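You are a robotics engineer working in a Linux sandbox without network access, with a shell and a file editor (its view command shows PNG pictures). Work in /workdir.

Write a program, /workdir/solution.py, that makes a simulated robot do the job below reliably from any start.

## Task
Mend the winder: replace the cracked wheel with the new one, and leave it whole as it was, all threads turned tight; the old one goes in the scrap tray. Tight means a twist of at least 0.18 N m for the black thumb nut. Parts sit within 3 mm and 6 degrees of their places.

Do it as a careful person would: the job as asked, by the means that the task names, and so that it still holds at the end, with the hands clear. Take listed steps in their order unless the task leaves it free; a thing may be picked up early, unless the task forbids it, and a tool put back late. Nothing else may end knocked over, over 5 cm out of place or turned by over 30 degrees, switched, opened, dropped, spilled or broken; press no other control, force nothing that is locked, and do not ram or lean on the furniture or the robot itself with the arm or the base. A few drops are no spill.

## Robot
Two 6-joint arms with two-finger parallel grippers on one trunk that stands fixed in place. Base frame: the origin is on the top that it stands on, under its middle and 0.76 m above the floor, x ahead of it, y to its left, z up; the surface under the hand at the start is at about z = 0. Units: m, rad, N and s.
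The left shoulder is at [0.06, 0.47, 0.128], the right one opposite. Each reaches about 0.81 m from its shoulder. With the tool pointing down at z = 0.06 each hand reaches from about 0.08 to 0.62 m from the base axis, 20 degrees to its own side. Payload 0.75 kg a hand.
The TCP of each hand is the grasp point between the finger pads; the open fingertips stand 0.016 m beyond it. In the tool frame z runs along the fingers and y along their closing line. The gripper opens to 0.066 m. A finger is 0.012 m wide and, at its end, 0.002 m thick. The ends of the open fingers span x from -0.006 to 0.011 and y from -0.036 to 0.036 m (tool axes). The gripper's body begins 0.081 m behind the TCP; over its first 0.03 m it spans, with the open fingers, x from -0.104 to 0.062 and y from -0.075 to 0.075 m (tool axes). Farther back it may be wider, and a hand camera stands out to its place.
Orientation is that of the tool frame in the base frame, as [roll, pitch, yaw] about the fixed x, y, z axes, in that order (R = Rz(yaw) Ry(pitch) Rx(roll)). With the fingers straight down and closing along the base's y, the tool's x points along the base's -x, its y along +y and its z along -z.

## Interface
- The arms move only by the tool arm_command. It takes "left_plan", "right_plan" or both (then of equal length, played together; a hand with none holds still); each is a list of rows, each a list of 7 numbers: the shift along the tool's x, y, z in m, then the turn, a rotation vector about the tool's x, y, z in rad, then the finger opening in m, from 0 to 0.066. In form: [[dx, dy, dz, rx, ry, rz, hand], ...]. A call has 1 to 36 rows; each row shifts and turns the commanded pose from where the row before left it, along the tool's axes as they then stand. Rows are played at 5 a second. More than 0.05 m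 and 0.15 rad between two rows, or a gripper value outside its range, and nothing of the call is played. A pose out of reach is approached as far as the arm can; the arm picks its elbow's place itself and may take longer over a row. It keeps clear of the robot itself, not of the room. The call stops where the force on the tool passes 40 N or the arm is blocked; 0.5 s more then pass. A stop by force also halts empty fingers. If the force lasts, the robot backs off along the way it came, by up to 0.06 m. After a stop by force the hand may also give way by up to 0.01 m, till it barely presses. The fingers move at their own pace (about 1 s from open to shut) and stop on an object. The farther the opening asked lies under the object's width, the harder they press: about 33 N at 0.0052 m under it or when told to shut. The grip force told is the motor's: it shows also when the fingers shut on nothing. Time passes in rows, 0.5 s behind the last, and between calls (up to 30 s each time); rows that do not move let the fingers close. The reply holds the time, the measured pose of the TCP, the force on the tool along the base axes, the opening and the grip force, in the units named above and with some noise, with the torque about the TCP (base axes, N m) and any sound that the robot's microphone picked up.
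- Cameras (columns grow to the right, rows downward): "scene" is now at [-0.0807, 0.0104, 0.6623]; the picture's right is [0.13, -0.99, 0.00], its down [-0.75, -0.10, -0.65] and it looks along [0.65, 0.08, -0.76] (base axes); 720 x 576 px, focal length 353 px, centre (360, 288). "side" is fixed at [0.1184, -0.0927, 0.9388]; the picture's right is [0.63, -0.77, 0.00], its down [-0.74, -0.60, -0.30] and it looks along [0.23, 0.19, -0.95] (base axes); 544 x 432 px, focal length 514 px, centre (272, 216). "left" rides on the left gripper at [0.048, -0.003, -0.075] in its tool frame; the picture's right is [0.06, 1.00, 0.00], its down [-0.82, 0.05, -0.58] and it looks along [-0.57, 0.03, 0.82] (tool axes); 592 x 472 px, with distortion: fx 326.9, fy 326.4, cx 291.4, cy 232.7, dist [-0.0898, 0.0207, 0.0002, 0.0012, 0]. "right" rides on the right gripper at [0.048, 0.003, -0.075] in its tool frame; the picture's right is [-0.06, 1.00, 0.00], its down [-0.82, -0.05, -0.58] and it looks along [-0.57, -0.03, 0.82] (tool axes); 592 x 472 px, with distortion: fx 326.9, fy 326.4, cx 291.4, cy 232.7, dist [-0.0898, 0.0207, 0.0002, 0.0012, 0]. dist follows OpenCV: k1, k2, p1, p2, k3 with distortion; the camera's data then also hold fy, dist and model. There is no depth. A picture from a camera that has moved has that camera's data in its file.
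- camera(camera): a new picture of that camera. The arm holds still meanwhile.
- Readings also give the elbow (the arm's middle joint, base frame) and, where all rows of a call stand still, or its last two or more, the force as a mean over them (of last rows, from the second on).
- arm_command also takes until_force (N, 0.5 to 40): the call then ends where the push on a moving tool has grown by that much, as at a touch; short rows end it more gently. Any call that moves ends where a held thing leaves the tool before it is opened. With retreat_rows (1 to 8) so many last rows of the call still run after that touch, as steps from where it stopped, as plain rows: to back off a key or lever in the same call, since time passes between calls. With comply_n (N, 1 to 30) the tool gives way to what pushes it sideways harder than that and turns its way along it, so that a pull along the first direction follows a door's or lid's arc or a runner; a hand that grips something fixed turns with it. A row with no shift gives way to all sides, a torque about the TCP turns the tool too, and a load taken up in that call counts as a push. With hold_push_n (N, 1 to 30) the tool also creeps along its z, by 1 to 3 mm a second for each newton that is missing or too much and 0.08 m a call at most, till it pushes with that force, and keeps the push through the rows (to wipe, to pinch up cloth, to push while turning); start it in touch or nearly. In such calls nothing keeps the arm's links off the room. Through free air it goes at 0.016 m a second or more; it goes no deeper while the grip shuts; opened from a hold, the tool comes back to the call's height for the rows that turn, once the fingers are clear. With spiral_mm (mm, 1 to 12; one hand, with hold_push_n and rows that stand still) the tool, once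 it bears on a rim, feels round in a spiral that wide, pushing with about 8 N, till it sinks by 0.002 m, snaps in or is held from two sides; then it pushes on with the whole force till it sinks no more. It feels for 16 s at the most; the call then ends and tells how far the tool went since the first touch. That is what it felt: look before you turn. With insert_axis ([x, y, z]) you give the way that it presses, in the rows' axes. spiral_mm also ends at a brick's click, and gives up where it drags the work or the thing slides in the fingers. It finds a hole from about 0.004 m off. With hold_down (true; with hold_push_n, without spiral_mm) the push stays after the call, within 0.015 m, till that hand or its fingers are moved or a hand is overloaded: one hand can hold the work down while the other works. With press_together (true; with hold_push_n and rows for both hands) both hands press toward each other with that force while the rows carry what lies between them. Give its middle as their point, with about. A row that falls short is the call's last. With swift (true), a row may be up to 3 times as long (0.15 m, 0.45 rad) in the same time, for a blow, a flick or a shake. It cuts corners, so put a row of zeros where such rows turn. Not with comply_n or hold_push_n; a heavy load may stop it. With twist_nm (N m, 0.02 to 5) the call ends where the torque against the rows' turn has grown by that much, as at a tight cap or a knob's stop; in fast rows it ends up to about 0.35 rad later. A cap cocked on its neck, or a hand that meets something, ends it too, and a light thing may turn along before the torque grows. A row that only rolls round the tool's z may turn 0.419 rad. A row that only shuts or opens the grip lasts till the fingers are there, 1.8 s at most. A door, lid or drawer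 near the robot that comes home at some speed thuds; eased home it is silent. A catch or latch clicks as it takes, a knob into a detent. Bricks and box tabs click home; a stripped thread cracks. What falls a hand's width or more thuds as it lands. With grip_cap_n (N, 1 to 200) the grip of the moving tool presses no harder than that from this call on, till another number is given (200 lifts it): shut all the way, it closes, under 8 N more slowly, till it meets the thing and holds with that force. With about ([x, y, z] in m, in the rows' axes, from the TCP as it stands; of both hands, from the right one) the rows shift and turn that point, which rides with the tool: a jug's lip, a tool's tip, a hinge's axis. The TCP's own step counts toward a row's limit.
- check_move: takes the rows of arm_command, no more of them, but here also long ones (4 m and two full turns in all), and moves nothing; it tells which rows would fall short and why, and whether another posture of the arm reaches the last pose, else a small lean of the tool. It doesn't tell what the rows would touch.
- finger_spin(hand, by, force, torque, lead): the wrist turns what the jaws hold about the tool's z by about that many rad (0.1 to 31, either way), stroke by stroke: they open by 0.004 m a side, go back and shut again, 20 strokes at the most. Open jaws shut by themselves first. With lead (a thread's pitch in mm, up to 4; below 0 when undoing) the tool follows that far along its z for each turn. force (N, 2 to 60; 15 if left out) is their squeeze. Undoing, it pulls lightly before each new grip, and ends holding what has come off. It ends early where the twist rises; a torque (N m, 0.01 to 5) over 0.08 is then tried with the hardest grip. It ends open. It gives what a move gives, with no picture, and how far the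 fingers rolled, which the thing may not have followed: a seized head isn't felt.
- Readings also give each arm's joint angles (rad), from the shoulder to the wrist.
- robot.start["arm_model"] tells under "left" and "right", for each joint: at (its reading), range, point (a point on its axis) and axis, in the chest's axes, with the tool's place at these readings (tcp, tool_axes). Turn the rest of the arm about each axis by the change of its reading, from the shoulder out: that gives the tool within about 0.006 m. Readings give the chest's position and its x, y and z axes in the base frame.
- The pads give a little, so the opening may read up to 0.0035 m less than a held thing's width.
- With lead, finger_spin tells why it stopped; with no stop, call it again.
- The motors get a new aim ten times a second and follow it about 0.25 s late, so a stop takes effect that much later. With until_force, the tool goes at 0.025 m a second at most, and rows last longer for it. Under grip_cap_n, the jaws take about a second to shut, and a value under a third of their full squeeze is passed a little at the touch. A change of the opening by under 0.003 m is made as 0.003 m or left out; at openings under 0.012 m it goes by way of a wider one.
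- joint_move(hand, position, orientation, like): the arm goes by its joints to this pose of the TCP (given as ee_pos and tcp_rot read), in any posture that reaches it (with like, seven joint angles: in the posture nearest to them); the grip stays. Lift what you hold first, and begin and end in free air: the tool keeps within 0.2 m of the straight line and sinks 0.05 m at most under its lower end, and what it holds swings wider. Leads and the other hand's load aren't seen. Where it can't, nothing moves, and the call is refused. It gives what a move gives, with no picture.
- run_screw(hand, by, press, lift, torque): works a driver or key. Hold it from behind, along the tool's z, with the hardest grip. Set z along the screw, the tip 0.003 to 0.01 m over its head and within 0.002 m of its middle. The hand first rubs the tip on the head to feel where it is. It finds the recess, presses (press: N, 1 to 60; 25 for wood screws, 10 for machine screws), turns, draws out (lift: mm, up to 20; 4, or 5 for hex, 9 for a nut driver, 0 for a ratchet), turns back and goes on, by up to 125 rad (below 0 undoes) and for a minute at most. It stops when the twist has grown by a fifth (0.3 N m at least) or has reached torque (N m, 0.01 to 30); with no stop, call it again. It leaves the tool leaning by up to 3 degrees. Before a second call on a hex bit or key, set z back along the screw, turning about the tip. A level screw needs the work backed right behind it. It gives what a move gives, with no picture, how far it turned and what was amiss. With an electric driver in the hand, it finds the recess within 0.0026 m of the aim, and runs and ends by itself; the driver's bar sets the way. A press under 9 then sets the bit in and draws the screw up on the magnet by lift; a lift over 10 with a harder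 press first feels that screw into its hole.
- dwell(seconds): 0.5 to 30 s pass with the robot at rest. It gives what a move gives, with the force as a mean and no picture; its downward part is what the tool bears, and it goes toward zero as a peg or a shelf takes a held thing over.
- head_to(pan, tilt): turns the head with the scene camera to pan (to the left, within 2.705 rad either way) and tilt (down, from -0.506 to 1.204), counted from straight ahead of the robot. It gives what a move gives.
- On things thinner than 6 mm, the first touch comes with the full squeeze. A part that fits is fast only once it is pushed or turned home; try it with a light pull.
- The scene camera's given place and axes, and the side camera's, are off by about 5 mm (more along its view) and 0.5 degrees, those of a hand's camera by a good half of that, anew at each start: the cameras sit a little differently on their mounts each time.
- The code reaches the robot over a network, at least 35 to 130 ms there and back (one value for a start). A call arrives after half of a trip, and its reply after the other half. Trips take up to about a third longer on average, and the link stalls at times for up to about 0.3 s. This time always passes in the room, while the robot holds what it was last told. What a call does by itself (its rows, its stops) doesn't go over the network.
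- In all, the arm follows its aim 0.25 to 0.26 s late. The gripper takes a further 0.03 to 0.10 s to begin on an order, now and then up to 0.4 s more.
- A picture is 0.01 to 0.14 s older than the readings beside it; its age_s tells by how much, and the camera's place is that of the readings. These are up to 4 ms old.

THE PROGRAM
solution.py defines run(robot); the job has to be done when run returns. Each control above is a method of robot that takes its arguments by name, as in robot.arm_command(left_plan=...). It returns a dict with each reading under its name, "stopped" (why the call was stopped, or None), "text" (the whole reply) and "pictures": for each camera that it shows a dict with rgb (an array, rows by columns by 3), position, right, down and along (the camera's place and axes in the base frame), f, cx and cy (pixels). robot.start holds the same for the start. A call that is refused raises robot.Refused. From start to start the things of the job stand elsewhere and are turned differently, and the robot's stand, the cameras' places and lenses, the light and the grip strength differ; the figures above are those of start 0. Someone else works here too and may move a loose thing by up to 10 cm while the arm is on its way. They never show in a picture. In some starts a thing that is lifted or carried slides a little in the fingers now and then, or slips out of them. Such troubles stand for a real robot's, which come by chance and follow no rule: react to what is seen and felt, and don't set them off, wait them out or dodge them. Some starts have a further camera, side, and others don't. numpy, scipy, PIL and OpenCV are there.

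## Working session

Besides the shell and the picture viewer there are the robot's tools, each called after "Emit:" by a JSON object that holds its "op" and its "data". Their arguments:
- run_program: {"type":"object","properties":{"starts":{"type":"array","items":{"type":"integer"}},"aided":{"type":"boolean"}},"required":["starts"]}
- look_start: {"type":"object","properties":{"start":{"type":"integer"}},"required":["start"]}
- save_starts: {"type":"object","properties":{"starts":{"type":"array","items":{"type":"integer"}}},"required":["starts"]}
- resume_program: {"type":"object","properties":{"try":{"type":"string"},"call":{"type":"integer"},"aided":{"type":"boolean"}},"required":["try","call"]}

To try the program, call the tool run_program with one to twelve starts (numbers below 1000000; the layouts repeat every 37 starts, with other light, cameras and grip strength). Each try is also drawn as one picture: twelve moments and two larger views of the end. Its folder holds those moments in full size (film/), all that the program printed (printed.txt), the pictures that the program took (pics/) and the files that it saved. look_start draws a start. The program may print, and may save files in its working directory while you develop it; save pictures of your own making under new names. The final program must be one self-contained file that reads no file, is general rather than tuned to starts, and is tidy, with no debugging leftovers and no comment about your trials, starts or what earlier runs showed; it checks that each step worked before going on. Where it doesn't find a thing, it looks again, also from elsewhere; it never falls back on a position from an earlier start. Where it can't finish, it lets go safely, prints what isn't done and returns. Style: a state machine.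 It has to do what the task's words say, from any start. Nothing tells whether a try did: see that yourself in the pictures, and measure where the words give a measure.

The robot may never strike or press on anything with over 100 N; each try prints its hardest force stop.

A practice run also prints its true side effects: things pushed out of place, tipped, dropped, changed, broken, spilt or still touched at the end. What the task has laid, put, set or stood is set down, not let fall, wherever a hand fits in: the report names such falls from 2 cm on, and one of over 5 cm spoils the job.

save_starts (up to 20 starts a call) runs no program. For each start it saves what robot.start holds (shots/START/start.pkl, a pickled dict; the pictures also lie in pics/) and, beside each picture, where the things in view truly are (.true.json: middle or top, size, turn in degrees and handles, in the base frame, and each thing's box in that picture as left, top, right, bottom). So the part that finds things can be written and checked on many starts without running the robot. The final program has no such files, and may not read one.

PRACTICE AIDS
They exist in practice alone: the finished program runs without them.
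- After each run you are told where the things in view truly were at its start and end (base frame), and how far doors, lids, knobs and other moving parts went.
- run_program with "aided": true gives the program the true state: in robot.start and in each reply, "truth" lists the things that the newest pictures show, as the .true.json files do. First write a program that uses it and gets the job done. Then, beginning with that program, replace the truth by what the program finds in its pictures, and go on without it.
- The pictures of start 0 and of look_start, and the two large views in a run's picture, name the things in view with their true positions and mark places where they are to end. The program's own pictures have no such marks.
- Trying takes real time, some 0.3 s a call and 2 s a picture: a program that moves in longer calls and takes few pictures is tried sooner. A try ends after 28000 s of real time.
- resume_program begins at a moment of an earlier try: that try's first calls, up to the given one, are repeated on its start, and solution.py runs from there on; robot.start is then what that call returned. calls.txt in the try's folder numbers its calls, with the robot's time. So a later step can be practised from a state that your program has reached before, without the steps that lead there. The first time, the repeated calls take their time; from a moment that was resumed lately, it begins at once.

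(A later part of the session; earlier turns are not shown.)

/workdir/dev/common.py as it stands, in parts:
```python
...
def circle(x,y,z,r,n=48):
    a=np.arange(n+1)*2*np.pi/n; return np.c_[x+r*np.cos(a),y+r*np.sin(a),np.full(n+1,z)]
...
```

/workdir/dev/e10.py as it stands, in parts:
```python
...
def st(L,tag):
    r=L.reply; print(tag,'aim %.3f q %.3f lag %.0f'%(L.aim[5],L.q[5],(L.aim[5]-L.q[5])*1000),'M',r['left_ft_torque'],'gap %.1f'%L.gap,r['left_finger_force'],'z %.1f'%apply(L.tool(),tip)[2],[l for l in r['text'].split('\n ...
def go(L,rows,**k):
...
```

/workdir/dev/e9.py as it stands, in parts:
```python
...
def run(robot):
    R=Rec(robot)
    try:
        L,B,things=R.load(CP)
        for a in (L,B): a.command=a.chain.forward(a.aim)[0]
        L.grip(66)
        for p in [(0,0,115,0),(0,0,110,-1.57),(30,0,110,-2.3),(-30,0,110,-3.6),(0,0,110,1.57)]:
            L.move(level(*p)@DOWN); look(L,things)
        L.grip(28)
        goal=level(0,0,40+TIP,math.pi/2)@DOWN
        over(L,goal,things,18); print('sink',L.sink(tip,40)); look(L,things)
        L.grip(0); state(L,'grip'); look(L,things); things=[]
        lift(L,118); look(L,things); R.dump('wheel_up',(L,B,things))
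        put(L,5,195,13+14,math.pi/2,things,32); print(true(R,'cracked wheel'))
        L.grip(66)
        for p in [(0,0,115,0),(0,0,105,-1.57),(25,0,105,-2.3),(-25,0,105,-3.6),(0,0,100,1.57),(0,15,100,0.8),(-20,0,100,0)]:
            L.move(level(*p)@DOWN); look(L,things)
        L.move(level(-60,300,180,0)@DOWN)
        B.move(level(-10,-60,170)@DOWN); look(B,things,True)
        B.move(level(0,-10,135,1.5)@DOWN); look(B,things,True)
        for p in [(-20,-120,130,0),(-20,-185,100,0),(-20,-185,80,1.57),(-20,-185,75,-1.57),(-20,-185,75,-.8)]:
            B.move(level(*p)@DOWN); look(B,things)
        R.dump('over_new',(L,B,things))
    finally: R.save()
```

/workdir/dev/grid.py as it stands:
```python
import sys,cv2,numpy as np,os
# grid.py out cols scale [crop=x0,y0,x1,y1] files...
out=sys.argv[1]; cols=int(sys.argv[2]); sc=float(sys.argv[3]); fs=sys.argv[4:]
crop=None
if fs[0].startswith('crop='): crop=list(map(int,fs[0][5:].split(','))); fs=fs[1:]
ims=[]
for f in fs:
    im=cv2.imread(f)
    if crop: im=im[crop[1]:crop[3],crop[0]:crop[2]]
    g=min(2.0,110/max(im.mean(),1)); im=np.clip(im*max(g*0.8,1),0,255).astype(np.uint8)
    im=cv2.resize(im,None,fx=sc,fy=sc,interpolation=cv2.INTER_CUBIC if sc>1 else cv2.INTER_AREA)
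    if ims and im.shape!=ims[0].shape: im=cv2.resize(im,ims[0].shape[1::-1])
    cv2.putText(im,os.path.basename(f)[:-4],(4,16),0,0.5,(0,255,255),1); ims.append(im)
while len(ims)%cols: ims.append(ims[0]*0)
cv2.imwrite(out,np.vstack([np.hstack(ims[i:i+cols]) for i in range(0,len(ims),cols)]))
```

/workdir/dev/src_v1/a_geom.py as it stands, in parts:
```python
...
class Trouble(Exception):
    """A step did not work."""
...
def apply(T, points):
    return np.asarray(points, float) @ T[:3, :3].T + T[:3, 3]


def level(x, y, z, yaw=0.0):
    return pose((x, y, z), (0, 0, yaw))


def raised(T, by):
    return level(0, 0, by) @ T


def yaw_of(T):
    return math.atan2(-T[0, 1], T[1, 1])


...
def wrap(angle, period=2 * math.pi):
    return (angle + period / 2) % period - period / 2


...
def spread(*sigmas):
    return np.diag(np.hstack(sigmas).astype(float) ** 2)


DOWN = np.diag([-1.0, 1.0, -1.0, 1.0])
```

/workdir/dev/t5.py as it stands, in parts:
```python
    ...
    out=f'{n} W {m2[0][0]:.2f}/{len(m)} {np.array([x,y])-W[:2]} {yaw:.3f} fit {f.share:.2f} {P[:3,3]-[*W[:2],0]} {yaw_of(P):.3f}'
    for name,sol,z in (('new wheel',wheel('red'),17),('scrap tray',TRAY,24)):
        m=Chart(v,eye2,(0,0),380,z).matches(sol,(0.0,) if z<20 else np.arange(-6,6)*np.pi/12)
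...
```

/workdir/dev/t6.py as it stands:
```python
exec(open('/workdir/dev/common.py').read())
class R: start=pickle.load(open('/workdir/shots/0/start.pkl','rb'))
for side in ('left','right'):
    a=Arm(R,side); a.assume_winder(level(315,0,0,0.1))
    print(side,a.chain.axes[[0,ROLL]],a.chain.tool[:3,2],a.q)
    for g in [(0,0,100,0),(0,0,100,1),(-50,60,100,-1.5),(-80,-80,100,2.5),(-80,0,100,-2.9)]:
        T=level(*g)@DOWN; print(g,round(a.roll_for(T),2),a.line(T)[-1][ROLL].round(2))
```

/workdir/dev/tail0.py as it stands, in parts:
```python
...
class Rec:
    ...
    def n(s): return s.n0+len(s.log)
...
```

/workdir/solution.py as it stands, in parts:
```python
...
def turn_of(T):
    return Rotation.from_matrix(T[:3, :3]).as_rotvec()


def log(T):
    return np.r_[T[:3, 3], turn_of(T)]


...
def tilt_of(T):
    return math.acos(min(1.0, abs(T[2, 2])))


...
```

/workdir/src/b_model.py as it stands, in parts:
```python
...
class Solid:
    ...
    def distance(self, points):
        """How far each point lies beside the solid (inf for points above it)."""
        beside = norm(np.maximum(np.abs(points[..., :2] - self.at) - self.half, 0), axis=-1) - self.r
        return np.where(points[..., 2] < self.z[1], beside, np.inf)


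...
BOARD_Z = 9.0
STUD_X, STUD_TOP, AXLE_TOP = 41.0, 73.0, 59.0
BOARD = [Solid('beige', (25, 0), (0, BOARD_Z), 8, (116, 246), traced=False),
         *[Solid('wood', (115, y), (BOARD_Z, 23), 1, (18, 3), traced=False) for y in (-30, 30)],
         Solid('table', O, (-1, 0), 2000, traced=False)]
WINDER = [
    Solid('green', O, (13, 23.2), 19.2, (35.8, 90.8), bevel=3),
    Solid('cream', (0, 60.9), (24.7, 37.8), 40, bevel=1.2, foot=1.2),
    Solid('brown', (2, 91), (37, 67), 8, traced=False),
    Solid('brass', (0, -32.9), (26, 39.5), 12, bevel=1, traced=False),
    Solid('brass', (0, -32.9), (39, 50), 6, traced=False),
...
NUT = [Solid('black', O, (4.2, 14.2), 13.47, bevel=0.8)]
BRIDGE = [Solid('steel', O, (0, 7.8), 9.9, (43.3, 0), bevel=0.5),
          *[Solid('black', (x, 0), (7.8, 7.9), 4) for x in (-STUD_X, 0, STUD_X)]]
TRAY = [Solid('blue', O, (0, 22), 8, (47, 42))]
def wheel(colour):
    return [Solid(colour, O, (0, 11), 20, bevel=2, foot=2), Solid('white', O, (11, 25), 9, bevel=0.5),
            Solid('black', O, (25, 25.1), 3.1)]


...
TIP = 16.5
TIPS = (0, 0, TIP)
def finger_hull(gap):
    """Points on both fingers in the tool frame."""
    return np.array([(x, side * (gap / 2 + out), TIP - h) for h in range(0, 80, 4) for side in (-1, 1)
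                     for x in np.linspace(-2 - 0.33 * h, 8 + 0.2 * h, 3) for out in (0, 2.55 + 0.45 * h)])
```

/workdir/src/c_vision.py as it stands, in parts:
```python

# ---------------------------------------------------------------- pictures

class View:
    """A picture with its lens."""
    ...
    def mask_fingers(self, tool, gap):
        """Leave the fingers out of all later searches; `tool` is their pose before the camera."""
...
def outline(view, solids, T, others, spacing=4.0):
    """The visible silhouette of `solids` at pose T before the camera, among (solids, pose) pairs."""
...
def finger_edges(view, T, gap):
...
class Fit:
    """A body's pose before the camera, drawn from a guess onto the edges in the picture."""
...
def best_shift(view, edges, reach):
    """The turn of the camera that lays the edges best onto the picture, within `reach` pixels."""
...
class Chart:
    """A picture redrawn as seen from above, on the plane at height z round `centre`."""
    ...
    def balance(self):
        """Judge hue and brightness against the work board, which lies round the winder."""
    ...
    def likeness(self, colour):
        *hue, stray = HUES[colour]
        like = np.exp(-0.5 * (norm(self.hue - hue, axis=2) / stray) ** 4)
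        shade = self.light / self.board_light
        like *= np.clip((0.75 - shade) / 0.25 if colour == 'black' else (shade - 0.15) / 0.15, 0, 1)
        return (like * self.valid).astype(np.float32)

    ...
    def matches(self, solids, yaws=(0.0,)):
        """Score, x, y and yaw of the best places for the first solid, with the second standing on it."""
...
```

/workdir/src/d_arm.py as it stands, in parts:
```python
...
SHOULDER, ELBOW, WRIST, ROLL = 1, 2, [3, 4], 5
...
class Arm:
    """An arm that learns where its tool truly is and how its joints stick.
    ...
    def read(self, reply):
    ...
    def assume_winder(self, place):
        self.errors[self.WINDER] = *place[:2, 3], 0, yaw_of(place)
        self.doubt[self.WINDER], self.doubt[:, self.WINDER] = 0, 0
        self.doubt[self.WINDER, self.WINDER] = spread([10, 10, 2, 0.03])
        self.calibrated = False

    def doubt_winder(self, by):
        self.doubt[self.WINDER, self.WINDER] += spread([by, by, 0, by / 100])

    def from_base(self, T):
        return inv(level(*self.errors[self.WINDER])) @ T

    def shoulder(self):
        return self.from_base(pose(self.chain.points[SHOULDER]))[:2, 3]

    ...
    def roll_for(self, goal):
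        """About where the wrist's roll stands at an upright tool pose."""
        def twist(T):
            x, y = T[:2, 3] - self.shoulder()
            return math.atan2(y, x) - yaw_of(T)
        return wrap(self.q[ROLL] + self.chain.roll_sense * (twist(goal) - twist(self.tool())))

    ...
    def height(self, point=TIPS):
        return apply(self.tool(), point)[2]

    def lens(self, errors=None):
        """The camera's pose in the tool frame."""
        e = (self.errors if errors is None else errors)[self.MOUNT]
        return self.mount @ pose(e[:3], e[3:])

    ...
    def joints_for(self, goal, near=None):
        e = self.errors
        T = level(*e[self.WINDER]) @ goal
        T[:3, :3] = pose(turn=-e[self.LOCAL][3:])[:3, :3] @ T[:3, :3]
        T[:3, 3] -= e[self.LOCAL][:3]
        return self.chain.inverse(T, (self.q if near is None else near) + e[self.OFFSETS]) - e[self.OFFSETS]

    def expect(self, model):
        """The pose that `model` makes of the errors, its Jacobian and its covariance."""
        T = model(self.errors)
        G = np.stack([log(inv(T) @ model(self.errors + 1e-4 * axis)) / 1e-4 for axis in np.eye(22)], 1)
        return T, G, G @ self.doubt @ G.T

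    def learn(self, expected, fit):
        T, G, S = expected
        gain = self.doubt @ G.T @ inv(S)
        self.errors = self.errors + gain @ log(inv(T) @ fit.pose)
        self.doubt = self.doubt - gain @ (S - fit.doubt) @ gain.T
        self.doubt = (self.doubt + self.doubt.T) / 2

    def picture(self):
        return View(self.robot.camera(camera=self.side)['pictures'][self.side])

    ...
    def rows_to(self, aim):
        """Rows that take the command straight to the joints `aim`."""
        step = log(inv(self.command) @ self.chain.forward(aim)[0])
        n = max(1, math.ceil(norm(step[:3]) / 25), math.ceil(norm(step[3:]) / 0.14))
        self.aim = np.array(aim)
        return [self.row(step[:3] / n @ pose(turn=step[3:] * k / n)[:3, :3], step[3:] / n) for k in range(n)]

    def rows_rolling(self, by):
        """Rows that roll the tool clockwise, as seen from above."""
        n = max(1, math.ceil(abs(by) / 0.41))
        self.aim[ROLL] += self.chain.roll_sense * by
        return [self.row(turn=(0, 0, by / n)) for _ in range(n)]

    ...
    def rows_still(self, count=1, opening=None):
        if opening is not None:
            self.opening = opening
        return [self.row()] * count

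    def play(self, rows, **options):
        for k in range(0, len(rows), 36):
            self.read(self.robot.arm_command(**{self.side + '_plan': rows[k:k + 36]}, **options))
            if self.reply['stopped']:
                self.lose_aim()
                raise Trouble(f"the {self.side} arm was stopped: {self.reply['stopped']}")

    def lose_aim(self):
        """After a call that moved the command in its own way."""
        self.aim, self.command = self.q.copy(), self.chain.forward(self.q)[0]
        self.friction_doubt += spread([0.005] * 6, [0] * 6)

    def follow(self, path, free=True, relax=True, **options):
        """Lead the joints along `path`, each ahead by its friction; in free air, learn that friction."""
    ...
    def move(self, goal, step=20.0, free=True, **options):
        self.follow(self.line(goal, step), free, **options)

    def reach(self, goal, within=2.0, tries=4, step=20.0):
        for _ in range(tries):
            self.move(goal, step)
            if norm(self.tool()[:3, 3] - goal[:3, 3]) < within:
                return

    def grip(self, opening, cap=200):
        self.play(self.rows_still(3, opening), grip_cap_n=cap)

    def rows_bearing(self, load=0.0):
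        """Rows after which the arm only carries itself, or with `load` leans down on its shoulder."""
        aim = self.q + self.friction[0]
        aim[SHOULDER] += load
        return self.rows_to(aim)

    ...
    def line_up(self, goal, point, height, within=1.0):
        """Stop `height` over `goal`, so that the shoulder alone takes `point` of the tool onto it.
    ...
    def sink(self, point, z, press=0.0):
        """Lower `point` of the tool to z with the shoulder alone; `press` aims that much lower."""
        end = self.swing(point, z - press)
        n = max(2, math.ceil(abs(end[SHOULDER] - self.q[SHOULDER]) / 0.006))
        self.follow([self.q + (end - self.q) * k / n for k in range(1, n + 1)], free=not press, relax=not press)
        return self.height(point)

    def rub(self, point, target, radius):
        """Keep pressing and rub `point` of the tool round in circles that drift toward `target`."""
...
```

```bash
cd /workdir; sed -i 's/for g in \[.*\]:/for g in [(0,0,100,0),(0,0,100,1),(-50,0,100,-1.5),(-80,0,100,2.5),(-80,0,100,-2.9),(-80,0,100,-2.2),(-80,0,100,1.9)]:/' dev/t6.py; python3 dev/t6.py
cat > src/e_job.py <<'E'


# ---------------------------------------------------------------- the job

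CLEAR = 88.0        # height at which fingertips and carried parts pass over the winder
HOVER = 15.0        # height of the last stop over a grasp
EASY_SPAN = 530.0   # distances from the shoulder at which a hand works easily, and at all
FULL_SPAN = 552.0
SWEEP = 2.8         # the wrist rolls from -SWEEP to SWEEP in one stroke
PITCH = 1.0
TIGHT = 0.29        # N m as read: the 0.18 asked for, the wrist's friction and a margin
SETBACKS = 12


class Part:
    """A loose part: its seat in the winder, how it is gripped and where it is now."""

    def __init__(self, name, solids, seat=None, pin=0, width=0, opening=0, grip=0):
        self.name, self.solids, self.seat, self.pin = name, solids, seat, pin
        self.width, self.opening, self.grip = width, opening, grip
        self.round = not any(solids[0].half)
        self.place, self.seated, self.lost = seat, False, True
        self.arm, self.held = None, self.hold()

    def hold(self, offset=2.0):
        """Its pose in the tool frame when it is gripped as intended."""
        return pose((offset, 0, TIP + self.grip)) @ DOWN

    def pose(self):
        return self.arm.tool() @ self.held if self.arm else self.place

    def tool_at(self, place):
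        return place @ inv(self.held)

    def put(self, place, seated=False):
        self.place, self.seated, self.lost = place, seated, False
        self.arm, self.held = None, self.hold(0.0 if seated and self.solids is NUT else 2.0)


class Bench:
    """What is known of the work place, and the ways of looking at it."""

    def __init__(self, robot):
        self.robot = robot
        self.arms = [Arm(robot, side) for side in ('left', 'right')]
        self.active, self.board = None, None
        self.nuts = [Part(name, NUT, level(x, 0, 60), STUD_TOP, 25.6, 36, 5.5)
                     for name, x in (('far nut', STUD_X), ('near nut', -STUD_X))]
        self.bridge = Part('bridge', BRIDGE, level(0, 0, 52), STUD_TOP, 19.2, 28, 1.5)
        self.old = Part('cracked wheel', wheel('brown'), level(0, 0, 26), AXLE_TOP, 16.6, 28, 15)
        self.new = Part('new wheel', wheel('red'), level(0, 0, 26), AXLE_TOP, 16.6, 28, 15)
        self.tray = Part('scrap tray', TRAY)
        self.parts = [*self.nuts, self.bridge, self.old, self.new, self.tray]
        for part in (*self.nuts, self.bridge, self.old):
            part.put(part.seat, seated=True)

    def carried(self, arm):
        return next((part for part in self.parts if part.arm is arm), None)

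    def scenery(self, without=None):
        """All known solids, grouped by their poses."""
        return [(WINDER + BOARD, np.eye(4))] + [(part.solids, part.pose()) for part in self.parts
                                                if part is not without and not part.lost]

    def fit(self, view, eye, part, guess, doubt, reaches=(10, 5, 2.5, 2.5)):
        others = [(solids, inv(eye) @ place) for solids, place in self.scenery(part)]
        return Fit(view, lambda T: outline(view, part.solids, T, others, 3), inv(eye) @ guess, doubt, reaches)

    def winder_edges(self, view, T, spacing=4):
        others = [(BOARD, T)] + [(solids, T @ place) for solids, place in self.scenery()[1:]]
        return outline(view, WINDER, T, others, spacing)

    # ---- the scene camera

    def overview(self):
        """A scene picture and its camera's pose in the winder's frame, or None without the winder."""
        view = View(self.robot.camera(camera='scene')['pictures']['scene'])
        chart = Chart(view, view.place, (300, 0), 300, 26)
        for _, x, y, yaw in chart.matches(WINDER, np.arange(-36, 36) * math.pi / 36):
            fit = Fit(view, lambda T: self.winder_edges(view, T, 2), inv(view.place) @ level(x, y, 0, yaw),
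                      spread([5, 5, 4], [0.01, 0.01, 0.05]), (6, 4, 2.5, 2))
            if fit.share > 0.6 and fit.count > 60:
                return view, inv(fit.pose)
        return None

    def chart_board(self, view, eye):
        """The cells of the bare board round the winder, and each one's distance from anything else."""
        chart = Chart(view, eye, (0, 0), 360, BOARD_Z).balance()
        bare = cv2.GaussianBlur(chart.likeness('beige'), (0, 0), 1) > 0.55
        _, patch = cv2.connectedComponents(cv2.erode(bare.astype(np.uint8), np.ones((3, 3), np.uint8)))
        beside = WINDER[0].distance(np.dstack([chart.xy, np.zeros(bare.shape)]))
        near = patch[(beside > 10) & (beside < 35) & (patch > 0)]
        board = np.isin(patch, np.flatnonzero(np.bincount(near, minlength=1) > 200))
        margin = (cv2.distanceTransform(board.astype(np.uint8), cv2.DIST_L2, 5) + 1) * Chart.CELL * board
        return chart.xy, margin

    def candidates(self, view, eye, part, centre, half):
        """Places in the picture that look like the part and are not taken by another."""
        body = part.solids[0]
        chart = Chart(view, eye, centre, half, BOARD_Z + 0.75 * body.z[1]).balance()
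        yaws = (0.0,) if part.round else np.arange(-18, 18) * math.pi / 36
        before = 0.0 if part.place is None else yaw_of(part.place)
        places = [level(x, y, BOARD_Z, before + wrap(yaw - before, math.pi))
                  for _, x, y, yaw in chart.matches(part.solids, yaws)]
        twins = [p.pose() for p in self.parts if p is not part and p.solids is part.solids and not p.lost]
        return [T for T in places if all(norm(T[:2, 3] - twin[:2, 3]) > 15 for twin in twins)]

    # ---- the hand cameras

    def look(self, arm):
        """Take a picture with the hand, and learn from its fingers, its load and the winder."""
        view = arm.picture()
        if arm.gap > 60:
            self.sight_fingers(arm, view)
        view.mask_fingers(inv(arm.lens()), arm.gap)
        if self.carried(arm):
            self.sight_load(arm, view, self.carried(arm))
        view.winder = self.sight_winder(arm, view)
        return view

    def sight_fingers(self, arm, view):
        T, G, S = arm.expect(lambda errors: inv(arm.lens(errors)))
        S += spread([0.1] * 3, [0.001] * 3)
        fit = Fit(view, lambda T: finger_edges(view, T, arm.gap), T, S, (20, 8, 4, 2.5))
        if fit.share > 0.5:
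            arm.learn((T, G, S), fit)

    def sight_load(self, arm, view, part):
        if arm.gap < part.width - 4:
            raise Trouble(f'the {part.name} has slipped from the fingers')
        firm, slid = (self.fit(view, arm.eye(), part, part.pose(), doubt, reaches) for doubt, reaches in (
            (spread([2, 0.3, 1.5], [0.005, 0.01, 0.005]), (10, 5, 2.5, 2.5)),
            (spread([5, 0.3, 4], [0.01, 0.12, 0.01]), (24, 12, 6, 2.5, 2.5))))
        fit = slid if slid.count > 1.15 * firm.count else firm
        if fit.share > 0.45:
            part.held = arm.lens() @ fit.pose
        return fit

    def sight_winder(self, arm, view):
        """Correct the arm by the winder's outline; returns how many points of it were found."""
        def attempt(wide):
            T, G, S = arm.expect(lambda errors: inv(arm.eye(errors)))
            start = best_shift(view, self.winder_edges(view, T, 8), 66) @ T if wide else T
            reaches = (12, 8, 4, 2.5) if wide else (8, 4, 2.5)
            return (T, G, S), Fit(view, lambda T: self.winder_edges(view, T), T, S, reaches, start)

        expected, fit = attempt(wide=not arm.calibrated)
        in_view = len(self.winder_edges(view, expected[0]))
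        if fit.share < 0.7 and in_view > 100:
            doubt = arm.doubt.copy()
            arm.doubt_winder(10)
            second = attempt(wide=True)
            if second[1].share > 0.7 and second[1].count > 1.2 * fit.count:
                expected, fit = second
            else:
                arm.doubt = doubt
        if fit.share > 0.55 and fit.count >= 30:
            arm.learn(expected, fit)
            return fit.count
        if in_view > 200:
            raise Trouble('the winder is not where it was')
        return 0

    def sight(self, arm, view, part, guess, rise=1.0):
        """Whether the picture shows the part standing near `guess`; if so, its place is set."""
        eye = arm.eye()
        fit = self.fit(view, eye, part, guess, spread([4, 4, rise], [0.004, 0.004, 0.001 if part.round else 0.1]),
                       (16, 8, 4, 2.5))
        if fit.share < 0.55 or fit.count < 20:
            return False
        found = eye @ fit.pose
        part.place, part.lost = level(*found[:3, 3], yaw_of(found)), False
        return True

    def find(self, arm, part):
        """Look at a part that lies under the hand; returns how far it is from where it was thought."""
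        view, before = self.look(arm), part.place
        if part.seated:
            return 0.0
        if not (self.sight(arm, view, part, before) or any(
                self.sight(arm, view, part, guess)
                for guess in self.candidates(view, arm.eye(), part, before[:2, 3], 140))):
            part.lost = True
            raise Trouble(f'the {part.name} is not where it was')
        return norm(part.place[:2, 3] - before[:2, 3])

    # ---- room to work

    def room(self, points, without=None):
        """How far each point lies beside the nearest known thing that stands higher."""
        return np.min([solid.distance(apply(inv(place), points))
                       for solids, place in self.scenery(without) for solid in solids], 0)

    def facing(self, arm, part, place):
        """`place`, turned as the part's symmetry allows to suit the wrist, the fingers and the camera."""
        fingers = finger_hull(part.opening)
        outward = math.atan2(place[1, 3], place[0, 3]) if norm(place[:2, 3]) > 20 else None

        def cost(turn):
            tool = part.tool_at(place @ level(0, 0, 0, turn))
            roll = abs(arm.roll_for(tool))
            if not part.round:
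                return 100 * (roll > SWEEP) + turn
            view = 0.2 * roll if outward is None else abs(wrap(yaw_of(tool) - outward))
            return 100 * (roll > SWEEP) + view - min(self.room(apply(tool, fingers), part).min(), 8)

        turns = np.arange(16) * math.pi / 8 - yaw_of(place) if part.round else (0, math.pi)
        return place @ level(0, 0, 0, min(turns, key=cost))

    def free_place(self, part, arms):
        """A place on the bare board near the winder, within reach of all `arms`."""
        cells, margin = self.board
        body = part.solids[0]
        room = self.room(np.dstack([cells, np.full(margin.shape, BOARD_Z + 1)]), part)
        slack = np.minimum(margin - body.r - 2, room - body.r - 17)
        span = np.max([norm(cells - arm.shoulder(), axis=2) for arm in arms], 0)
        best, lowest = None, np.inf
        for step in [(0, 0)] if part.round else [(0, 1), (1, 0)]:
            least = np.min([np.roll(slack, np.multiply(step, round(k * body.half[0] / Chart.CELL)), (0, 1))
                            for k in np.linspace(-1, 1, 7)], 0)
            cost = np.where((least >= 0) & (span < FULL_SPAN), norm(cells, axis=2) - 4 * np.minimum(least, 8)
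                            + 3 * np.maximum(span - EASY_SPAN + 20, 0), np.inf)
            cell = np.unravel_index(cost.argmin(), cost.shape)
            if cost[cell] < lowest:
                best, lowest = level(*cells[cell], BOARD_Z, -step[1] * math.pi / 2), cost[cell]
        if best is None:
            raise Trouble(f'there is no room for the {part.name}')
        return best

    def in_tray(self, part):
        if part.lost or part.arm:
            return False
        x, y, z = apply(inv(self.tray.place), part.place[:3, 3])
        return abs(x) < 42 and abs(y) < 37 and z < 15


class Hands(Bench):
    """The ways of handling the parts."""

    def hand_for(self, *places):
        """The arm that reaches all these places best, ready for work."""
        def cost(arm):
            span = max(arm.span(place) for place in places)
            return max(span, FULL_SPAN + 10), arm is not self.active, span
        return self.engage(min(self.arms, key=cost))

    def engage(self, arm):
        if self.active not in (None, arm):
            self.rest(self.active)
        self.active = arm
        if not arm.calibrated:
            self.calibrate(arm)
        return arm

    def calibrate(self, arm):
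        """Look at the winder from three sides, to learn the arm's errors and friction."""
        if not self.carried(arm):
            arm.opening = 66
        toward = arm.shoulder() / norm(arm.shoulder())
        first = yaw_of(arm.tool())
        seen = 0
        for z, span, turn in ((170, 510, 0), (140, 520, 1.5), (125, 540, 0)):
            x, y = toward * max(0, norm(arm.shoulder()) - span)
            goal = level(x, y, z, first) @ DOWN
            arm.move(goal @ level(0, 0, 0, -turn * arm.chain.roll_sense * np.sign(arm.roll_for(goal))))
            seen += self.look(arm).winder > 100
        if seen < 2:
            raise Trouble(f'the {arm.side} hand does not see the winder')
        arm.calibrated = True

    def rise(self, arm, clear=CLEAR):
        """Go straight up till the fingertips and their load are at the height `clear`."""
        part = self.carried(arm)
        low = min(arm.height(), part.pose()[2, 3]) if part else arm.height()
        if low < clear - 5:
            arm.move(raised(arm.tool(), clear - low), step=5, free=low > 70 or not part)

    def travel(self, arm, goal, clear=CLEAR):
        """Go over the tool pose `goal`, clear of the winder."""
        self.rise(arm, clear)
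        part = self.carried(arm)
        low = apply(goal, part.held[:3, 3] if part else TIPS)[2]
        arm.move(raised(goal, clear - low))

    def rest(self, arm):
        self.rise(arm)
        arm.move(arm.from_base(level(220, math.copysign(360, arm.chain.points[0, 1]), 220) @ DOWN))
        self.active = None

    def approach(self, arm, part):
        """Bring the open fingers round the part."""
        self.rise(arm)
        arm.opening = part.opening
        for _ in range(5):
            part.place = self.facing(arm, part, part.place)
            self.travel(arm, part.tool_at(part.place))
            if self.find(arm, part) > 12:
                continue
            arm.reach(raised(part.tool_at(part.place), HOVER + 2), within=3)
            if self.find(arm, part) > 5:
                continue
            arm.line_up(part.tool_at(part.place), TIPS, HOVER)
            self.find(arm, part)
            if norm(arm.miss(part.tool_at(part.place), TIPS)) < 2.5:
                z = part.place[2, 3] + part.grip
                if arm.sink(TIPS, z) > z + 2.2 and arm.sink(TIPS, z) > z + 2.8:
                    raise Trouble(f'the fingers do not get down round the {part.name}')
                return
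        raise Trouble(f'the hand does not get over the {part.name}')

    def close(self, arm, part, cap=200):
        arm.grip(0, cap)
        if abs(arm.gap - part.width) > 2.8:
            raise Trouble(f'the fingers did not close on the {part.name}')

    def carry_off(self, arm, part):
        """Lift the part that the fingers have closed on."""
        held = inv(arm.tool()) @ level(*part.place[:3, 3], yaw_of(arm.tool()))
        held[1, 3] = 0
        part.arm, part.held, part.seated = arm, held, False
        arm.doubt_winder(0.5)
        self.rise(arm)
        self.look(arm)

    def take(self, arm, part):
        self.approach(arm, part)
        self.close(arm, part)
        self.carry_off(arm, part)

    def fetch(self, part, target):
        """Take the part in a hand that reaches `target`, passing it over the board if need be."""
        if min(max(arm.span(part.place), arm.span(target)) for arm in self.arms) > FULL_SPAN:
            giver, taker = (min(self.arms, key=lambda arm: arm.span(T)) for T in (part.place, target))
            if giver is not taker and taker.span(part.place) > FULL_SPAN:
                self.take(self.engage(giver), part)
                self.park(part, self.arms)
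        self.take(self.hand_for(part.place, target), part)

    def let_go(self, part, seated=False):
        arm, T = part.arm, part.pose()
        arm.play(arm.rows_bearing())
        part.put(level(*T[:3, 3], yaw_of(T)), seated)
        arm.grip(part.opening)

    def set_down(self, part, place):
        """Lower the part, which hangs over `place`, till it stands; let go and see it standing."""
        arm, z = part.arm, place[2, 3]
        arm.reach(raised(part.tool_at(place), 12), within=3, tries=2, step=10)
        self.look(arm)
        for _ in range(4):
            reached = arm.sink(part.held[:3, 3], z, press=6)
            if reached > z + 4:
                raise Trouble(f'something is in the way of the {part.name}')
            if reached > z - 3:
                break
            z = reached
        self.let_go(part)
        arm.move(raised(arm.tool(), 28), step=5)
        self.find(arm, part)

    def park(self, part, arms=()):
        arm = part.arm
        place = self.facing(arm, part, self.free_place(part, arms or [arm]))
        self.travel(arm, part.tool_at(place))
        self.set_down(part, place)

    def slip_on(self, part):
        """Bring the carried part onto its pin or pins."""
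        arm = part.arm
        entry = self.facing(arm, part, level(*part.seat[:2, 3], part.pin))
        self.travel(arm, part.tool_at(entry))
        for _ in range(4):
            self.look(arm)
            arm.reach(raised(part.tool_at(entry), 9), within=3, step=8)
            self.look(arm)
            foot = part.held[:3, 3]
            arm.line_up(part.tool_at(entry), foot, 6)
            z = arm.sink(foot, part.pin, press=6)
            for radius in (3, 4, 5, 6, 7):
                if z > part.pin - 2.5:
                    z = arm.rub(foot, entry[:3, 3], radius)
            arm.doubt_winder(0.5)
            if z <= part.pin - 2.5:
                return entry
            self.rise(arm)
        raise Trouble(f'the {part.name} does not go onto its place')

    def slide_home(self, part):
        """Put the carried wheel or bridge on its seat, let go and see it lying there."""
        arm, entry = part.arm, self.slip_on(part)
        foot, seat = part.held[:3, 3], part.seat[2, 3]
        arm.move(raised(part.tool_at(entry), seat - part.pin), step=2.5, free=False)
        z = arm.sink(foot, seat, press=4)
        for radius in (3, 5, 7):
            if z > seat + 2:
                arm.sink(foot, seat, press=8)
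                z = arm.rub(foot, entry[:3, 3], radius)
        if z > seat + 2:
            raise Trouble(f'the {part.name} does not slide home')
        self.let_go(part, seated=True)
        self.rise(arm)
        self.check_seat(arm, part)

    def check_seat(self, arm, part):
        """See from up to three sides whether the part lies on its seat."""
        for turn in (0, 1.2, -2.4):
            if turn:
                arm.move(level(0, 0, 0, 0) @ arm.tool() @ level(0, 0, 0, turn))
            if self.sight(arm, self.look(arm), part, part.seat, rise=3):
                off = part.place[:3, 3] - part.seat[:3, 3]
                if norm(off[:2]) < 2.5 and abs(off[2]) < 2.2:
                    part.place = part.seat
                    return
        part.put(part.place)
        raise Trouble(f'the {part.name} does not lie on its seat')

    def wind_back(self, arm, nut, to):
        """Open the fingers round the nut on its stud and roll them to the start of a stroke."""
        arm.grip(34)
        goal = nut.tool_at(level(*nut.place[:3, 3], yaw_of(arm.tool())))
        q = arm.joints_for(goal)
        q[ROLL] = arm.q[ROLL]
        for _ in range(4):
            miss = apply(goal, TIPS) - apply(arm.tool(), TIPS)
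            if norm(miss[:2]) < 2.5 and -2.5 < miss[2] < 2:
                break
            arm.follow([(arm.q + q) / 2, q])
        if arm.height() < self.bridge.seat[2, 3] + 10:
            raise Trouble('the fingers hang too low to turn the nut')
        arm.play(arm.rows_to(q + arm.friction[0]) + arm.rows_rolling(to - arm.roll()))

    def unscrew(self, arm, nut):
        """Turn the nut stroke by stroke under a light pull, till it follows that pull."""
        self.approach(arm, nut)
        for _ in range(14):
            self.wind_back(arm, nut, SWEEP)
            self.close(arm, nut)
            before = arm.height()
            arm.play(arm.rows_bearing(-arm.friction[1, SHOULDER] - 0.012)
                     + arm.rows_rolling(-SWEEP - arm.roll()) + arm.rows_still(2))
            rise = arm.height() - before
            if rise > 3.5:
                nut.place = raised(nut.place, rise)
                return self.carry_off(arm, nut)
            arm.play(arm.rows_bearing())
            nut.place = raised(nut.seat, min(nut.place[2, 3] - nut.seat[2, 3] + PITCH * SWEEP / math.pi, 6))
        raise Trouble(f'the {nut.name} does not come off')

    def twist(self, arm):
        return arm.reply[arm.side + '_ft_torque'][2]

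    def screw_down(self, arm, nut):
        """Run the nut down in a grip that slips before harm is done, then tighten it in small steps."""
        for _ in range(16):
            self.wind_back(arm, nut, -SWEEP)
            self.close(arm, nut, cap=7)
            rows = arm.rows_bearing(arm.friction[1, SHOULDER]) + arm.rows_rolling(SWEEP - arm.roll())
            arm.read(self.robot.arm_command(**{arm.side + '_plan': rows}, twist_nm=0.09))
            stopped = arm.reply['stopped']
            if stopped:
                arm.lose_aim()
            turned = (arm.roll() + SWEEP) / (2 * math.pi)
            nut.place = raised(nut.seat, max(nut.place[2, 3] - nut.seat[2, 3] - PITCH * turned, 0))
            if (stopped or self.twist(arm) > 0.15) and self.tighten(arm, nut):
                return
            arm.play(arm.rows_bearing())
        raise Trouble(f'the {nut.name} does not come tight')

    def tighten(self, arm, nut):
        self.close(arm, nut)
        twists = []
        while arm.roll() < SWEEP + 0.1 and (len(twists) < 10 or twists[-1] > 0.1):
            arm.play(arm.rows_rolling(0.04))
            twists.append(self.twist(arm))
            if len(twists) > 1 and min(twists[-2:]) >= TIGHT:
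                print(f'The {nut.name} is tight: {twists[-1]:.2f} N m as read.')
                arm.play(arm.rows_rolling(-0.02))
                return True
        return False


class Job(Hands):
    """The state machine. Each state does what is still to do of its step and names the next state."""

    def run(self):
        state, self.interrupted, setbacks = 'survey', 'undo_nuts', 0
        while state != 'done':
            try:
                state = getattr(self, state)()
            except (Trouble, self.robot.Refused) as trouble:
                print(f'Setback in {state}: {trouble}.')
                setbacks += 1
                if state not in ('survey', 'recover'):
                    self.interrupted = state
                state = 'recover' if setbacks <= SETBACKS else 'give_up'

    def survey(self):
        """Find the winder, the bare board and whatever is missing."""
        for arm in sorted(self.arms, key=lambda arm: arm is not self.active):
            self.rest(arm)
        found = self.overview()
        for pan, tilt in ((0, 0.95), (0.5, 0.9), (-0.5, 0.9), (0, 0.7)):
            if found is None:
                self.robot.head_to(pan=pan, tilt=tilt)
                found = self.overview()
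        if found is None:
            raise Trouble('the winder is not to be seen')
        view, eye = found
        for arm in self.arms:
            arm.assume_winder(view.place @ inv(eye))
        self.board = self.chart_board(view, eye)
        for part in self.parts:
            if part.lost:
                for place in self.candidates(view, eye, part, (0, 0), 400)[:1]:
                    part.put(place)
        for part in self.parts:
            if part.arm:
                self.engage(part.arm)
                self.park(part)
        for part in self.parts:
            if part.lost:
                raise Trouble(f'the {part.name} is not to be seen')
        return self.interrupted

    def undo_nuts(self):
        for nut in self.nuts:
            if nut.seated:
                self.unscrew(self.hand_for(*(n.seat for n in self.nuts), self.tray.place), nut)
                self.park(nut)
        return 'lift_bridge'

    def lift_bridge(self):
        if self.bridge.seated:
            self.take(self.hand_for(self.bridge.seat), self.bridge)
            self.park(self.bridge)
        return 'scrap_wheel'

    def scrap_wheel(self):
        if self.in_tray(self.old):
            return 'fit_wheel'
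        self.fetch(self.old, self.tray.place)
        arm = self.old.arm
        for _ in range(4):
            place = self.facing(arm, self.old, raised(self.tray.place, 4))
            self.travel(arm, self.old.tool_at(place))
            if self.find(arm, self.tray) < 10:
                self.set_down(self.old, place)
                return 'scrap_wheel'
        raise Trouble('the scrap tray does not stay in place')

    def fit_wheel(self):
        if not self.new.seated:
            self.fetch(self.new, self.new.seat)
            self.slide_home(self.new)
        return 'fit_bridge'

    def fit_bridge(self):
        if not self.bridge.seated:
            self.fetch(self.bridge, self.bridge.seat)
            self.slide_home(self.bridge)
        return 'screw_nuts'

    def screw_nuts(self):
        for nut in self.nuts:
            if nut in self.tight:
                continue
            if nut.seated:
                arm = self.hand_for(nut.seat)
                self.approach(arm, nut)
            else:
                self.fetch(nut, nut.seat)
                arm = nut.arm
                self.slip_on(nut)
                arm.sink(nut.held[:3, 3], nut.seat[2, 3] + 6, press=2)
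                self.let_go(nut, seated=True)
                nut.place = raised(nut.seat, 6)
            self.screw_down(arm, nut)
            arm.grip(nut.opening)
            self.rise(arm)
            self.check_seat(arm, nut)
            self.tight.append(nut)
        return 'withdraw'

    def withdraw(self):
        self.rest(self.active)
        print('The winder is mended and the cracked wheel lies in the scrap tray.')
        return 'done'

    def recover(self):
        """Free the hands from whatever they touch; the survey then sorts things out."""
        for arm in self.arms:
            part = self.carried(arm)
            if part:
                arm.play(arm.rows_bearing() + arm.rows_still(3))
                if arm.gap < part.width - 4:
                    part.put(part.pose())
                    part.lost = True
            elif arm.opening < 28:
                arm.grip(max(arm.gap + 9, 28))
        return 'survey'

    def give_up(self):
        print('Giving up.')
        return 'done'


def run(robot):
    job = Job(robot)
    job.tight = []
    job.run()
E
```

```text
left [[ 0.    0.   -1.  ]
 [ 0.01 -0.01  1.  ]] [-0.01  0.01 -1.  ] [ 0.9   0.31  1.04 -0.    1.8   0.9 ]
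(0, 0, 100, 0) 1.17 1.17
(0, 0, 100, 1) 2.17 2.17
(-50, 0, 100, -1.5) -0.24 -0.24
(-80, 0, 100, 2.5) -2.46 -2.46
(-80, 0, 100, -2.9) -1.58 -1.58
(-80, 0, 100, -2.2) -0.88 -0.88
(-80, 0, 100, 1.9) -3.06 -3.06
right [[ 0.    0.    1.  ]
 [-0.01 -0.01 -1.  ]] [-0.01 -0.01 -1.  ] [ 0.9   0.3   1.03 -0.    1.83  0.9 ]
(0, 0, 100, 0) 0.97 0.97
(0, 0, 100, 1) -0.03 -0.03
(-50, 0, 100, -1.5) 2.55 2.55
(-80, 0, 100, 2.5) -1.39 -1.39
(-80, 0, 100, -2.9) -2.28 -2.28
(-80, 0, 100, -2.2) -2.98 -2.98
(-80, 0, 100, 1.9) -0.79 -0.79
```

```bash
cd /workdir; cat > dev/tail1.py <<'E'


import pickle, io, base64
np.set_printoptions(precision=1, suppress=True, linewidth=200)
CP = None
TR = []
class Rec:
    def __init__(s, robot): s.r=robot; s.start=robot.start; s.Refused=robot.Refused; s.log=[]; s.n0=0; s.t=0; s.depth=0
    def __getattr__(s, n):
        def f(**k):
            try: r=getattr(s.r,n)(**k)
            except s.Refused as e:
                s.log.append((n,k,str(e))); note('REFUSED',n,e); raise
            s.t=r.get('t',s.t)
            s.log.append((n,k,{**r,'pictures':{c:{**p,'rgb':cv2.imencode('.png',p['rgb'])[1] if not isinstance(s.r,Replay) else None} for c,p in r.get('pictures',{}).items()}}))
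            extra=[l for l in r['text'].split('\n') if n!='camera' and not l.startswith(('left_','right_','chest','head','t:'))]
            if r['stopped'] or extra: note('!!',n,r['stopped'],extra)
            return r
        return f
    def n(s): return s.n0+len(s.log)
    def dump(s,name,obj):
        class P(pickle.Pickler):
            def persistent_id(p,o):
                if o is s: return 'ROBOT'
                if isinstance(o,type) and globals().get(o.__name__) is o and o.__module__==Rec.__module__: return o.__name__
                if isinstance(o,list):
                    for k in ('NUT','BRIDGE','TRAY','WINDER','BOARD'):
                        if globals().get(k) is o: return k
                return None
        if not isinstance(s.r,Replay):
            with open(f'cp_{s.n():03d}_{name}.pkl','wb') as f: P(f).dump((s.n(),name,obj))
    def load(s,data):
        class U(pickle.Unpickler):
            def persistent_load(u,k): return s if k=='ROBOT' else globals()[k]
        s.n0,name,obj=U(io.BytesIO(base64.b64decode(data))).load(); return name,obj
class Replay:
    class Refused(Exception): pass
    class End(BaseException): pass
    def __init__(s,path): s.start,s.log,s.cp=pickle.load(open(path,'rb')); s.i=0
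    def __getattr__(s,n):
        def f(**k):
            if s.i>=len(s.log) or s.log[s.i][0]!=n: raise Replay.End()
            r=s.log[s.i][2]; s.i+=1
            if isinstance(r,str): raise s.Refused(r)
            return {**r,'pictures':{c:{**p,'rgb':cv2.imdecode(p['rgb'],1)} for c,p in r['pictures'].items()}}
        return f
def note(*a):
    TR.append(f'{R.n():4d} {R.t:5.0f} '+' '*R.depth+' '.join(str(x) for x in a))
def show(x):
    if isinstance(x,Part): return x.name
    if isinstance(x,Arm): return x.side
    if isinstance(x,np.ndarray) and x.shape==(4,4): return f'{x[:3,3]}/{yaw_of(x):.2f}'
    if isinstance(x,float): return f'{x:.2f}'
    if isinstance(x,(View,list,tuple,np.ndarray)): return ''
    return str(x)
def traced(cls,name,after=None,before=True):
    f=getattr(cls,name)
    def g(self,*a,**k):
        n0=R.n()
        if before: note(name,*map(show,a)); R.depth+=1
        try: r=f(self,*a,**k)
        except Trouble as e:
            if not getattr(e,'told',0): note('TROUBLE in',name,e); e.told=1
            raise
        finally: R.depth-=before
        if after:
            t=after(self,r,R.n()-n0,*a)
            if t: note(name+':',t)
        return r
    setattr(cls,name,g)
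def where(a): 
    T=a.tool(); return f'tip {apply(T,TIPS)} yaw {yaw_of(T):.2f} tilt {math.degrees(tilt_of(T)):.1f} gap {a.gap:.1f}'
LAST=[]
_fit=Fit.__init__
def fit_init(self,*a,**k): _fit(self,*a,**k); LAST.append(self)
Fit.__init__=fit_init
def fits():
    t=' '.join(f'{f.share:.2f}/{f.count}' for f in LAST); LAST.clear(); return t
_look=Bench.look
VIEWS={}
def look(self,arm):
    LAST.clear(); before=arm.tool()
    try: v=_look(self,arm)
    except Trouble: note('look failed',fits()); raise
    p=self.carried(arm)
    note('look',fits(),'jump',arm.tool()[:3,3]-before[:3,3],where(arm),*([] if not p else ['held',p.held[:3,3]-p.hold()[:3,3],np.degrees(turn_of(p.held@DOWN))]))
    if isinstance(R.r,Replay): v.eye=arm.eye(); v.scenery=self.scenery(); VIEWS[R.n()]=v
    return v
Bench.look=look
traced(Bench,'sight',lambda s,r,n,arm,v,p,g,*a:f'{p.name} {r} {fits()} {show(p.place)} from {show(g)}',False)
traced(Bench,'candidates',lambda s,r,n,v,e,p,*a:f'{p.name} {[show(x) for x in r]}',False)
traced(Bench,'overview',lambda s,r,n:fits()+' '+(show(r[0].place@inv(r[1])) if r else 'none'),False)
traced(Bench,'free_place',lambda s,r,n,*a:show(r),False)
for m in HAND_METHODS if 'HAND_METHODS' in globals() else ('calibrate','rest','approach','carry_off','set_down','slip_on','slide_home','check_seat','unscrew','screw_down','let_go','hunt','upright'):
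    if hasattr(Hands,m): traced(Hands,m)
traced(Hands,'close',lambda s,r,n,arm,*a:where(arm)+f' roll {arm.roll():.2f} M {s.twist(arm)}',False)
traced(Hands,'tighten',lambda s,r,n,arm,*a:f'{r} '+str([l[2][arm.side+"_ft_torque"][2] for l in R.log[-n:]]),False)
traced(Arm,'line_up',lambda s,r,n,g,p,h,*a:f'{n} calls miss {s.miss(g,p)} h {s.height(p)-apply(g,p)[2]:.1f}',False)
traced(Arm,'sink',lambda s,r,n,p,z,*a:f'to {z:.1f} at {apply(s.tool(),p)}',False)
traced(Arm,'rub',lambda s,r,n,p,t,rad:f'{rad} at {apply(s.tool(),p)}',False)
def state(name):
    f=getattr(Job,name)
    def g(self):
        R.dump(name,self); note('=====',name); return f(self)
    setattr(Job,name,g)
for m in ('survey','undo_nuts','lift_bridge','scrap_wheel','fit_wheel','fit_bridge','screw_nuts','inspect','withdraw','recover','give_up'):
    if hasattr(Job,m): state(m)
_run=run
def run(robot):
    global R
    R=Rec(robot)
    try:
        cp=robot.cp if isinstance(robot,Replay) else CP
        if cp:
            name,job=R.load(cp); job.run(name)
        else: _run(R)
    finally:
        if not isinstance(robot,Replay):
            open('trace.txt','w').write('\n'.join(TR)+'\n')
            pickle.dump((robot.start,R.log,CP),open('log.pkl','wb'))
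E
cat > dev/mk1.sh <<'E'
#!/bin/bash
# mk1.sh [checkpoint.pkl] [extra.py]: traced build
cd /workdir
cat src/[a-z]_*.py dev/tail1.py > solution.py
[ -n "$1" ] && echo "CP='$(base64 -w0 $1)'" >> solution.py
[ -n "$2" ] && cat $2 >> solution.py
python3 -c "exec(open('/workdir/solution.py').read())" && echo built
E
chmod +x dev/mk1.sh
python3 - <<'E'
s=open('/workdir/src/e_job.py').read()
s=s.replace("""    def run(self):
        state, self.interrupted, setbacks = 'survey', 'undo_nuts', 0
        while""","""    def __init__(self, robot):
        super().__init__(robot)
        self.interrupted, self.tight = 'undo_nuts', []

    def run(self, state='survey'):
        setbacks = 0
        while""")
s=s.replace("""    job = Job(robot)
    job.tight = []
    job.run()""","    Job(robot).run()")
s=s.replace("arm.move(level(0, 0, 0, 0) @ arm.tool() @ level(0, 0, 0, turn))","arm.move(arm.tool() @ level(0, 0, 0, turn))")
s=s.replace("SETBACKS = 12","SETBACKS = 3")
open('/workdir/src/e_job.py','w').write(s)
E
dev/mk1.sh
cat > dev/fake.py <<'E'
# a dry run against an ideal arm and the start's pictures, to catch slips of the pen
import pickle,sys,os
os.chdir('/tmp'); exec(open('/workdir/solution.py').read())
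start=pickle.load(open(f'/workdir/shots/{sys.argv[1]}/start.pkl','rb'))
R=Rec(type('X',(),dict(start=start,Refused=Exception,camera=lambda s,camera:dict(stopped=None,text='',pictures={camera:start['pictures'][camera]})))())
j=Job(R); view,eye=j.overview()
for a in j.arms: a.assume_winder(view.place@inv(eye))
j.board=j.chart_board(view,eye)
for p in (j.new,j.tray): p.put(j.candidates(view,eye,p,(0,0),400)[0])
L=j.arms[0]
im=np.dstack([(j.board[1]*8).clip(0,255).astype(np.uint8)]*3)
for p,arms in ((j.nuts[0],[L]),(j.nuts[1],[L]),(j.bridge,[L]),(j.new,j.arms)):
    p.put(j.facing(L,p,j.free_place(p,arms))); print(p.name,show(p.place),end='; ')
    for k in (-1,0,1):
        q=apply(p.place,(k*p.solids[0].half[0],0,0)); cv2.circle(im,(int(180+q[1]/2),int(180+q[0]/2)),int(p.solids[0].r/2),(0,0,255),1)
print('old',show(j.facing(L,j.old,j.old.seat)))
cv2.imwrite(f'/tmp/free{sys.argv[1]}.png',im[::-1,::-1][80:260])
E
for n in 0 5 11 18 23 24 35 36; do python3 dev/fake.py $n; done; python3 dev/grid.py dev/a.png 4 1.3 /tmp/free*.png
```

```text
built
far nut [-94.   0.   9.]/3.14; near nut [-94.  52.   9.]/2.75; bridge [-142.   -6.    9.]/-1.57; new wheel [-198.    0.    9.]/3.14; old [ 0.  0. 26.]/-1.57
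far nut [-94.   0.   9.]/3.14; near nut [-94.  52.   9.]/2.75; bridge [-142.  -40.    9.]/-1.57; new wheel [-190.  -46.    9.]/-2.75; old [ 0.  0. 26.]/-1.57
far nut [-94.   0.   9.]/3.14; near nut [-94.  52.   9.]/2.75; bridge [-142.   -6.    9.]/-1.57; new wheel [-134. -104.    9.]/-2.36; old [ 0.  0. 26.]/-1.57
far nut [-94.  18.   9.]/3.14; near nut [-94.  70.   9.]/2.36; bridge [100. 116.   9.]/-1.57; new wheel [-134.  -24.    9.]/3.14; old [ 0.  0. 26.]/-1.57
far nut [-94.   0.   9.]/3.14; near nut [-92.  52.   9.]/2.75; bridge [-142.   -6.    9.]/-1.57; new wheel [-180.  -90.    9.]/-2.75; old [ 0.  0. 26.]/-1.57
far nut [-94.   0.   9.]/3.14; near nut [-94.  68.   9.]/2.36; bridge [-142.   38.    9.]/-1.57; new wheel [-158.  -92.    9.]/-2.75; old [ 0.  0. 26.]/-1.57
far nut [-94.   0.   9.]/3.14; near nut [-94.  52.   9.]/2.75; bridge [100. 114.   9.]/-1.57; new wheel [-140.  -36.    9.]/-2.75; old [ 0.  0. 26.]/-1.57
far nut [-94.   0.   9.]/3.14; near nut [-94.  52.   9.]/2.75; bridge [-142.   -6.    9.]/-1.57; new wheel [-178.  -90.    9.]/-2.75; old [ 0.  0. 26.]/-1.57
```

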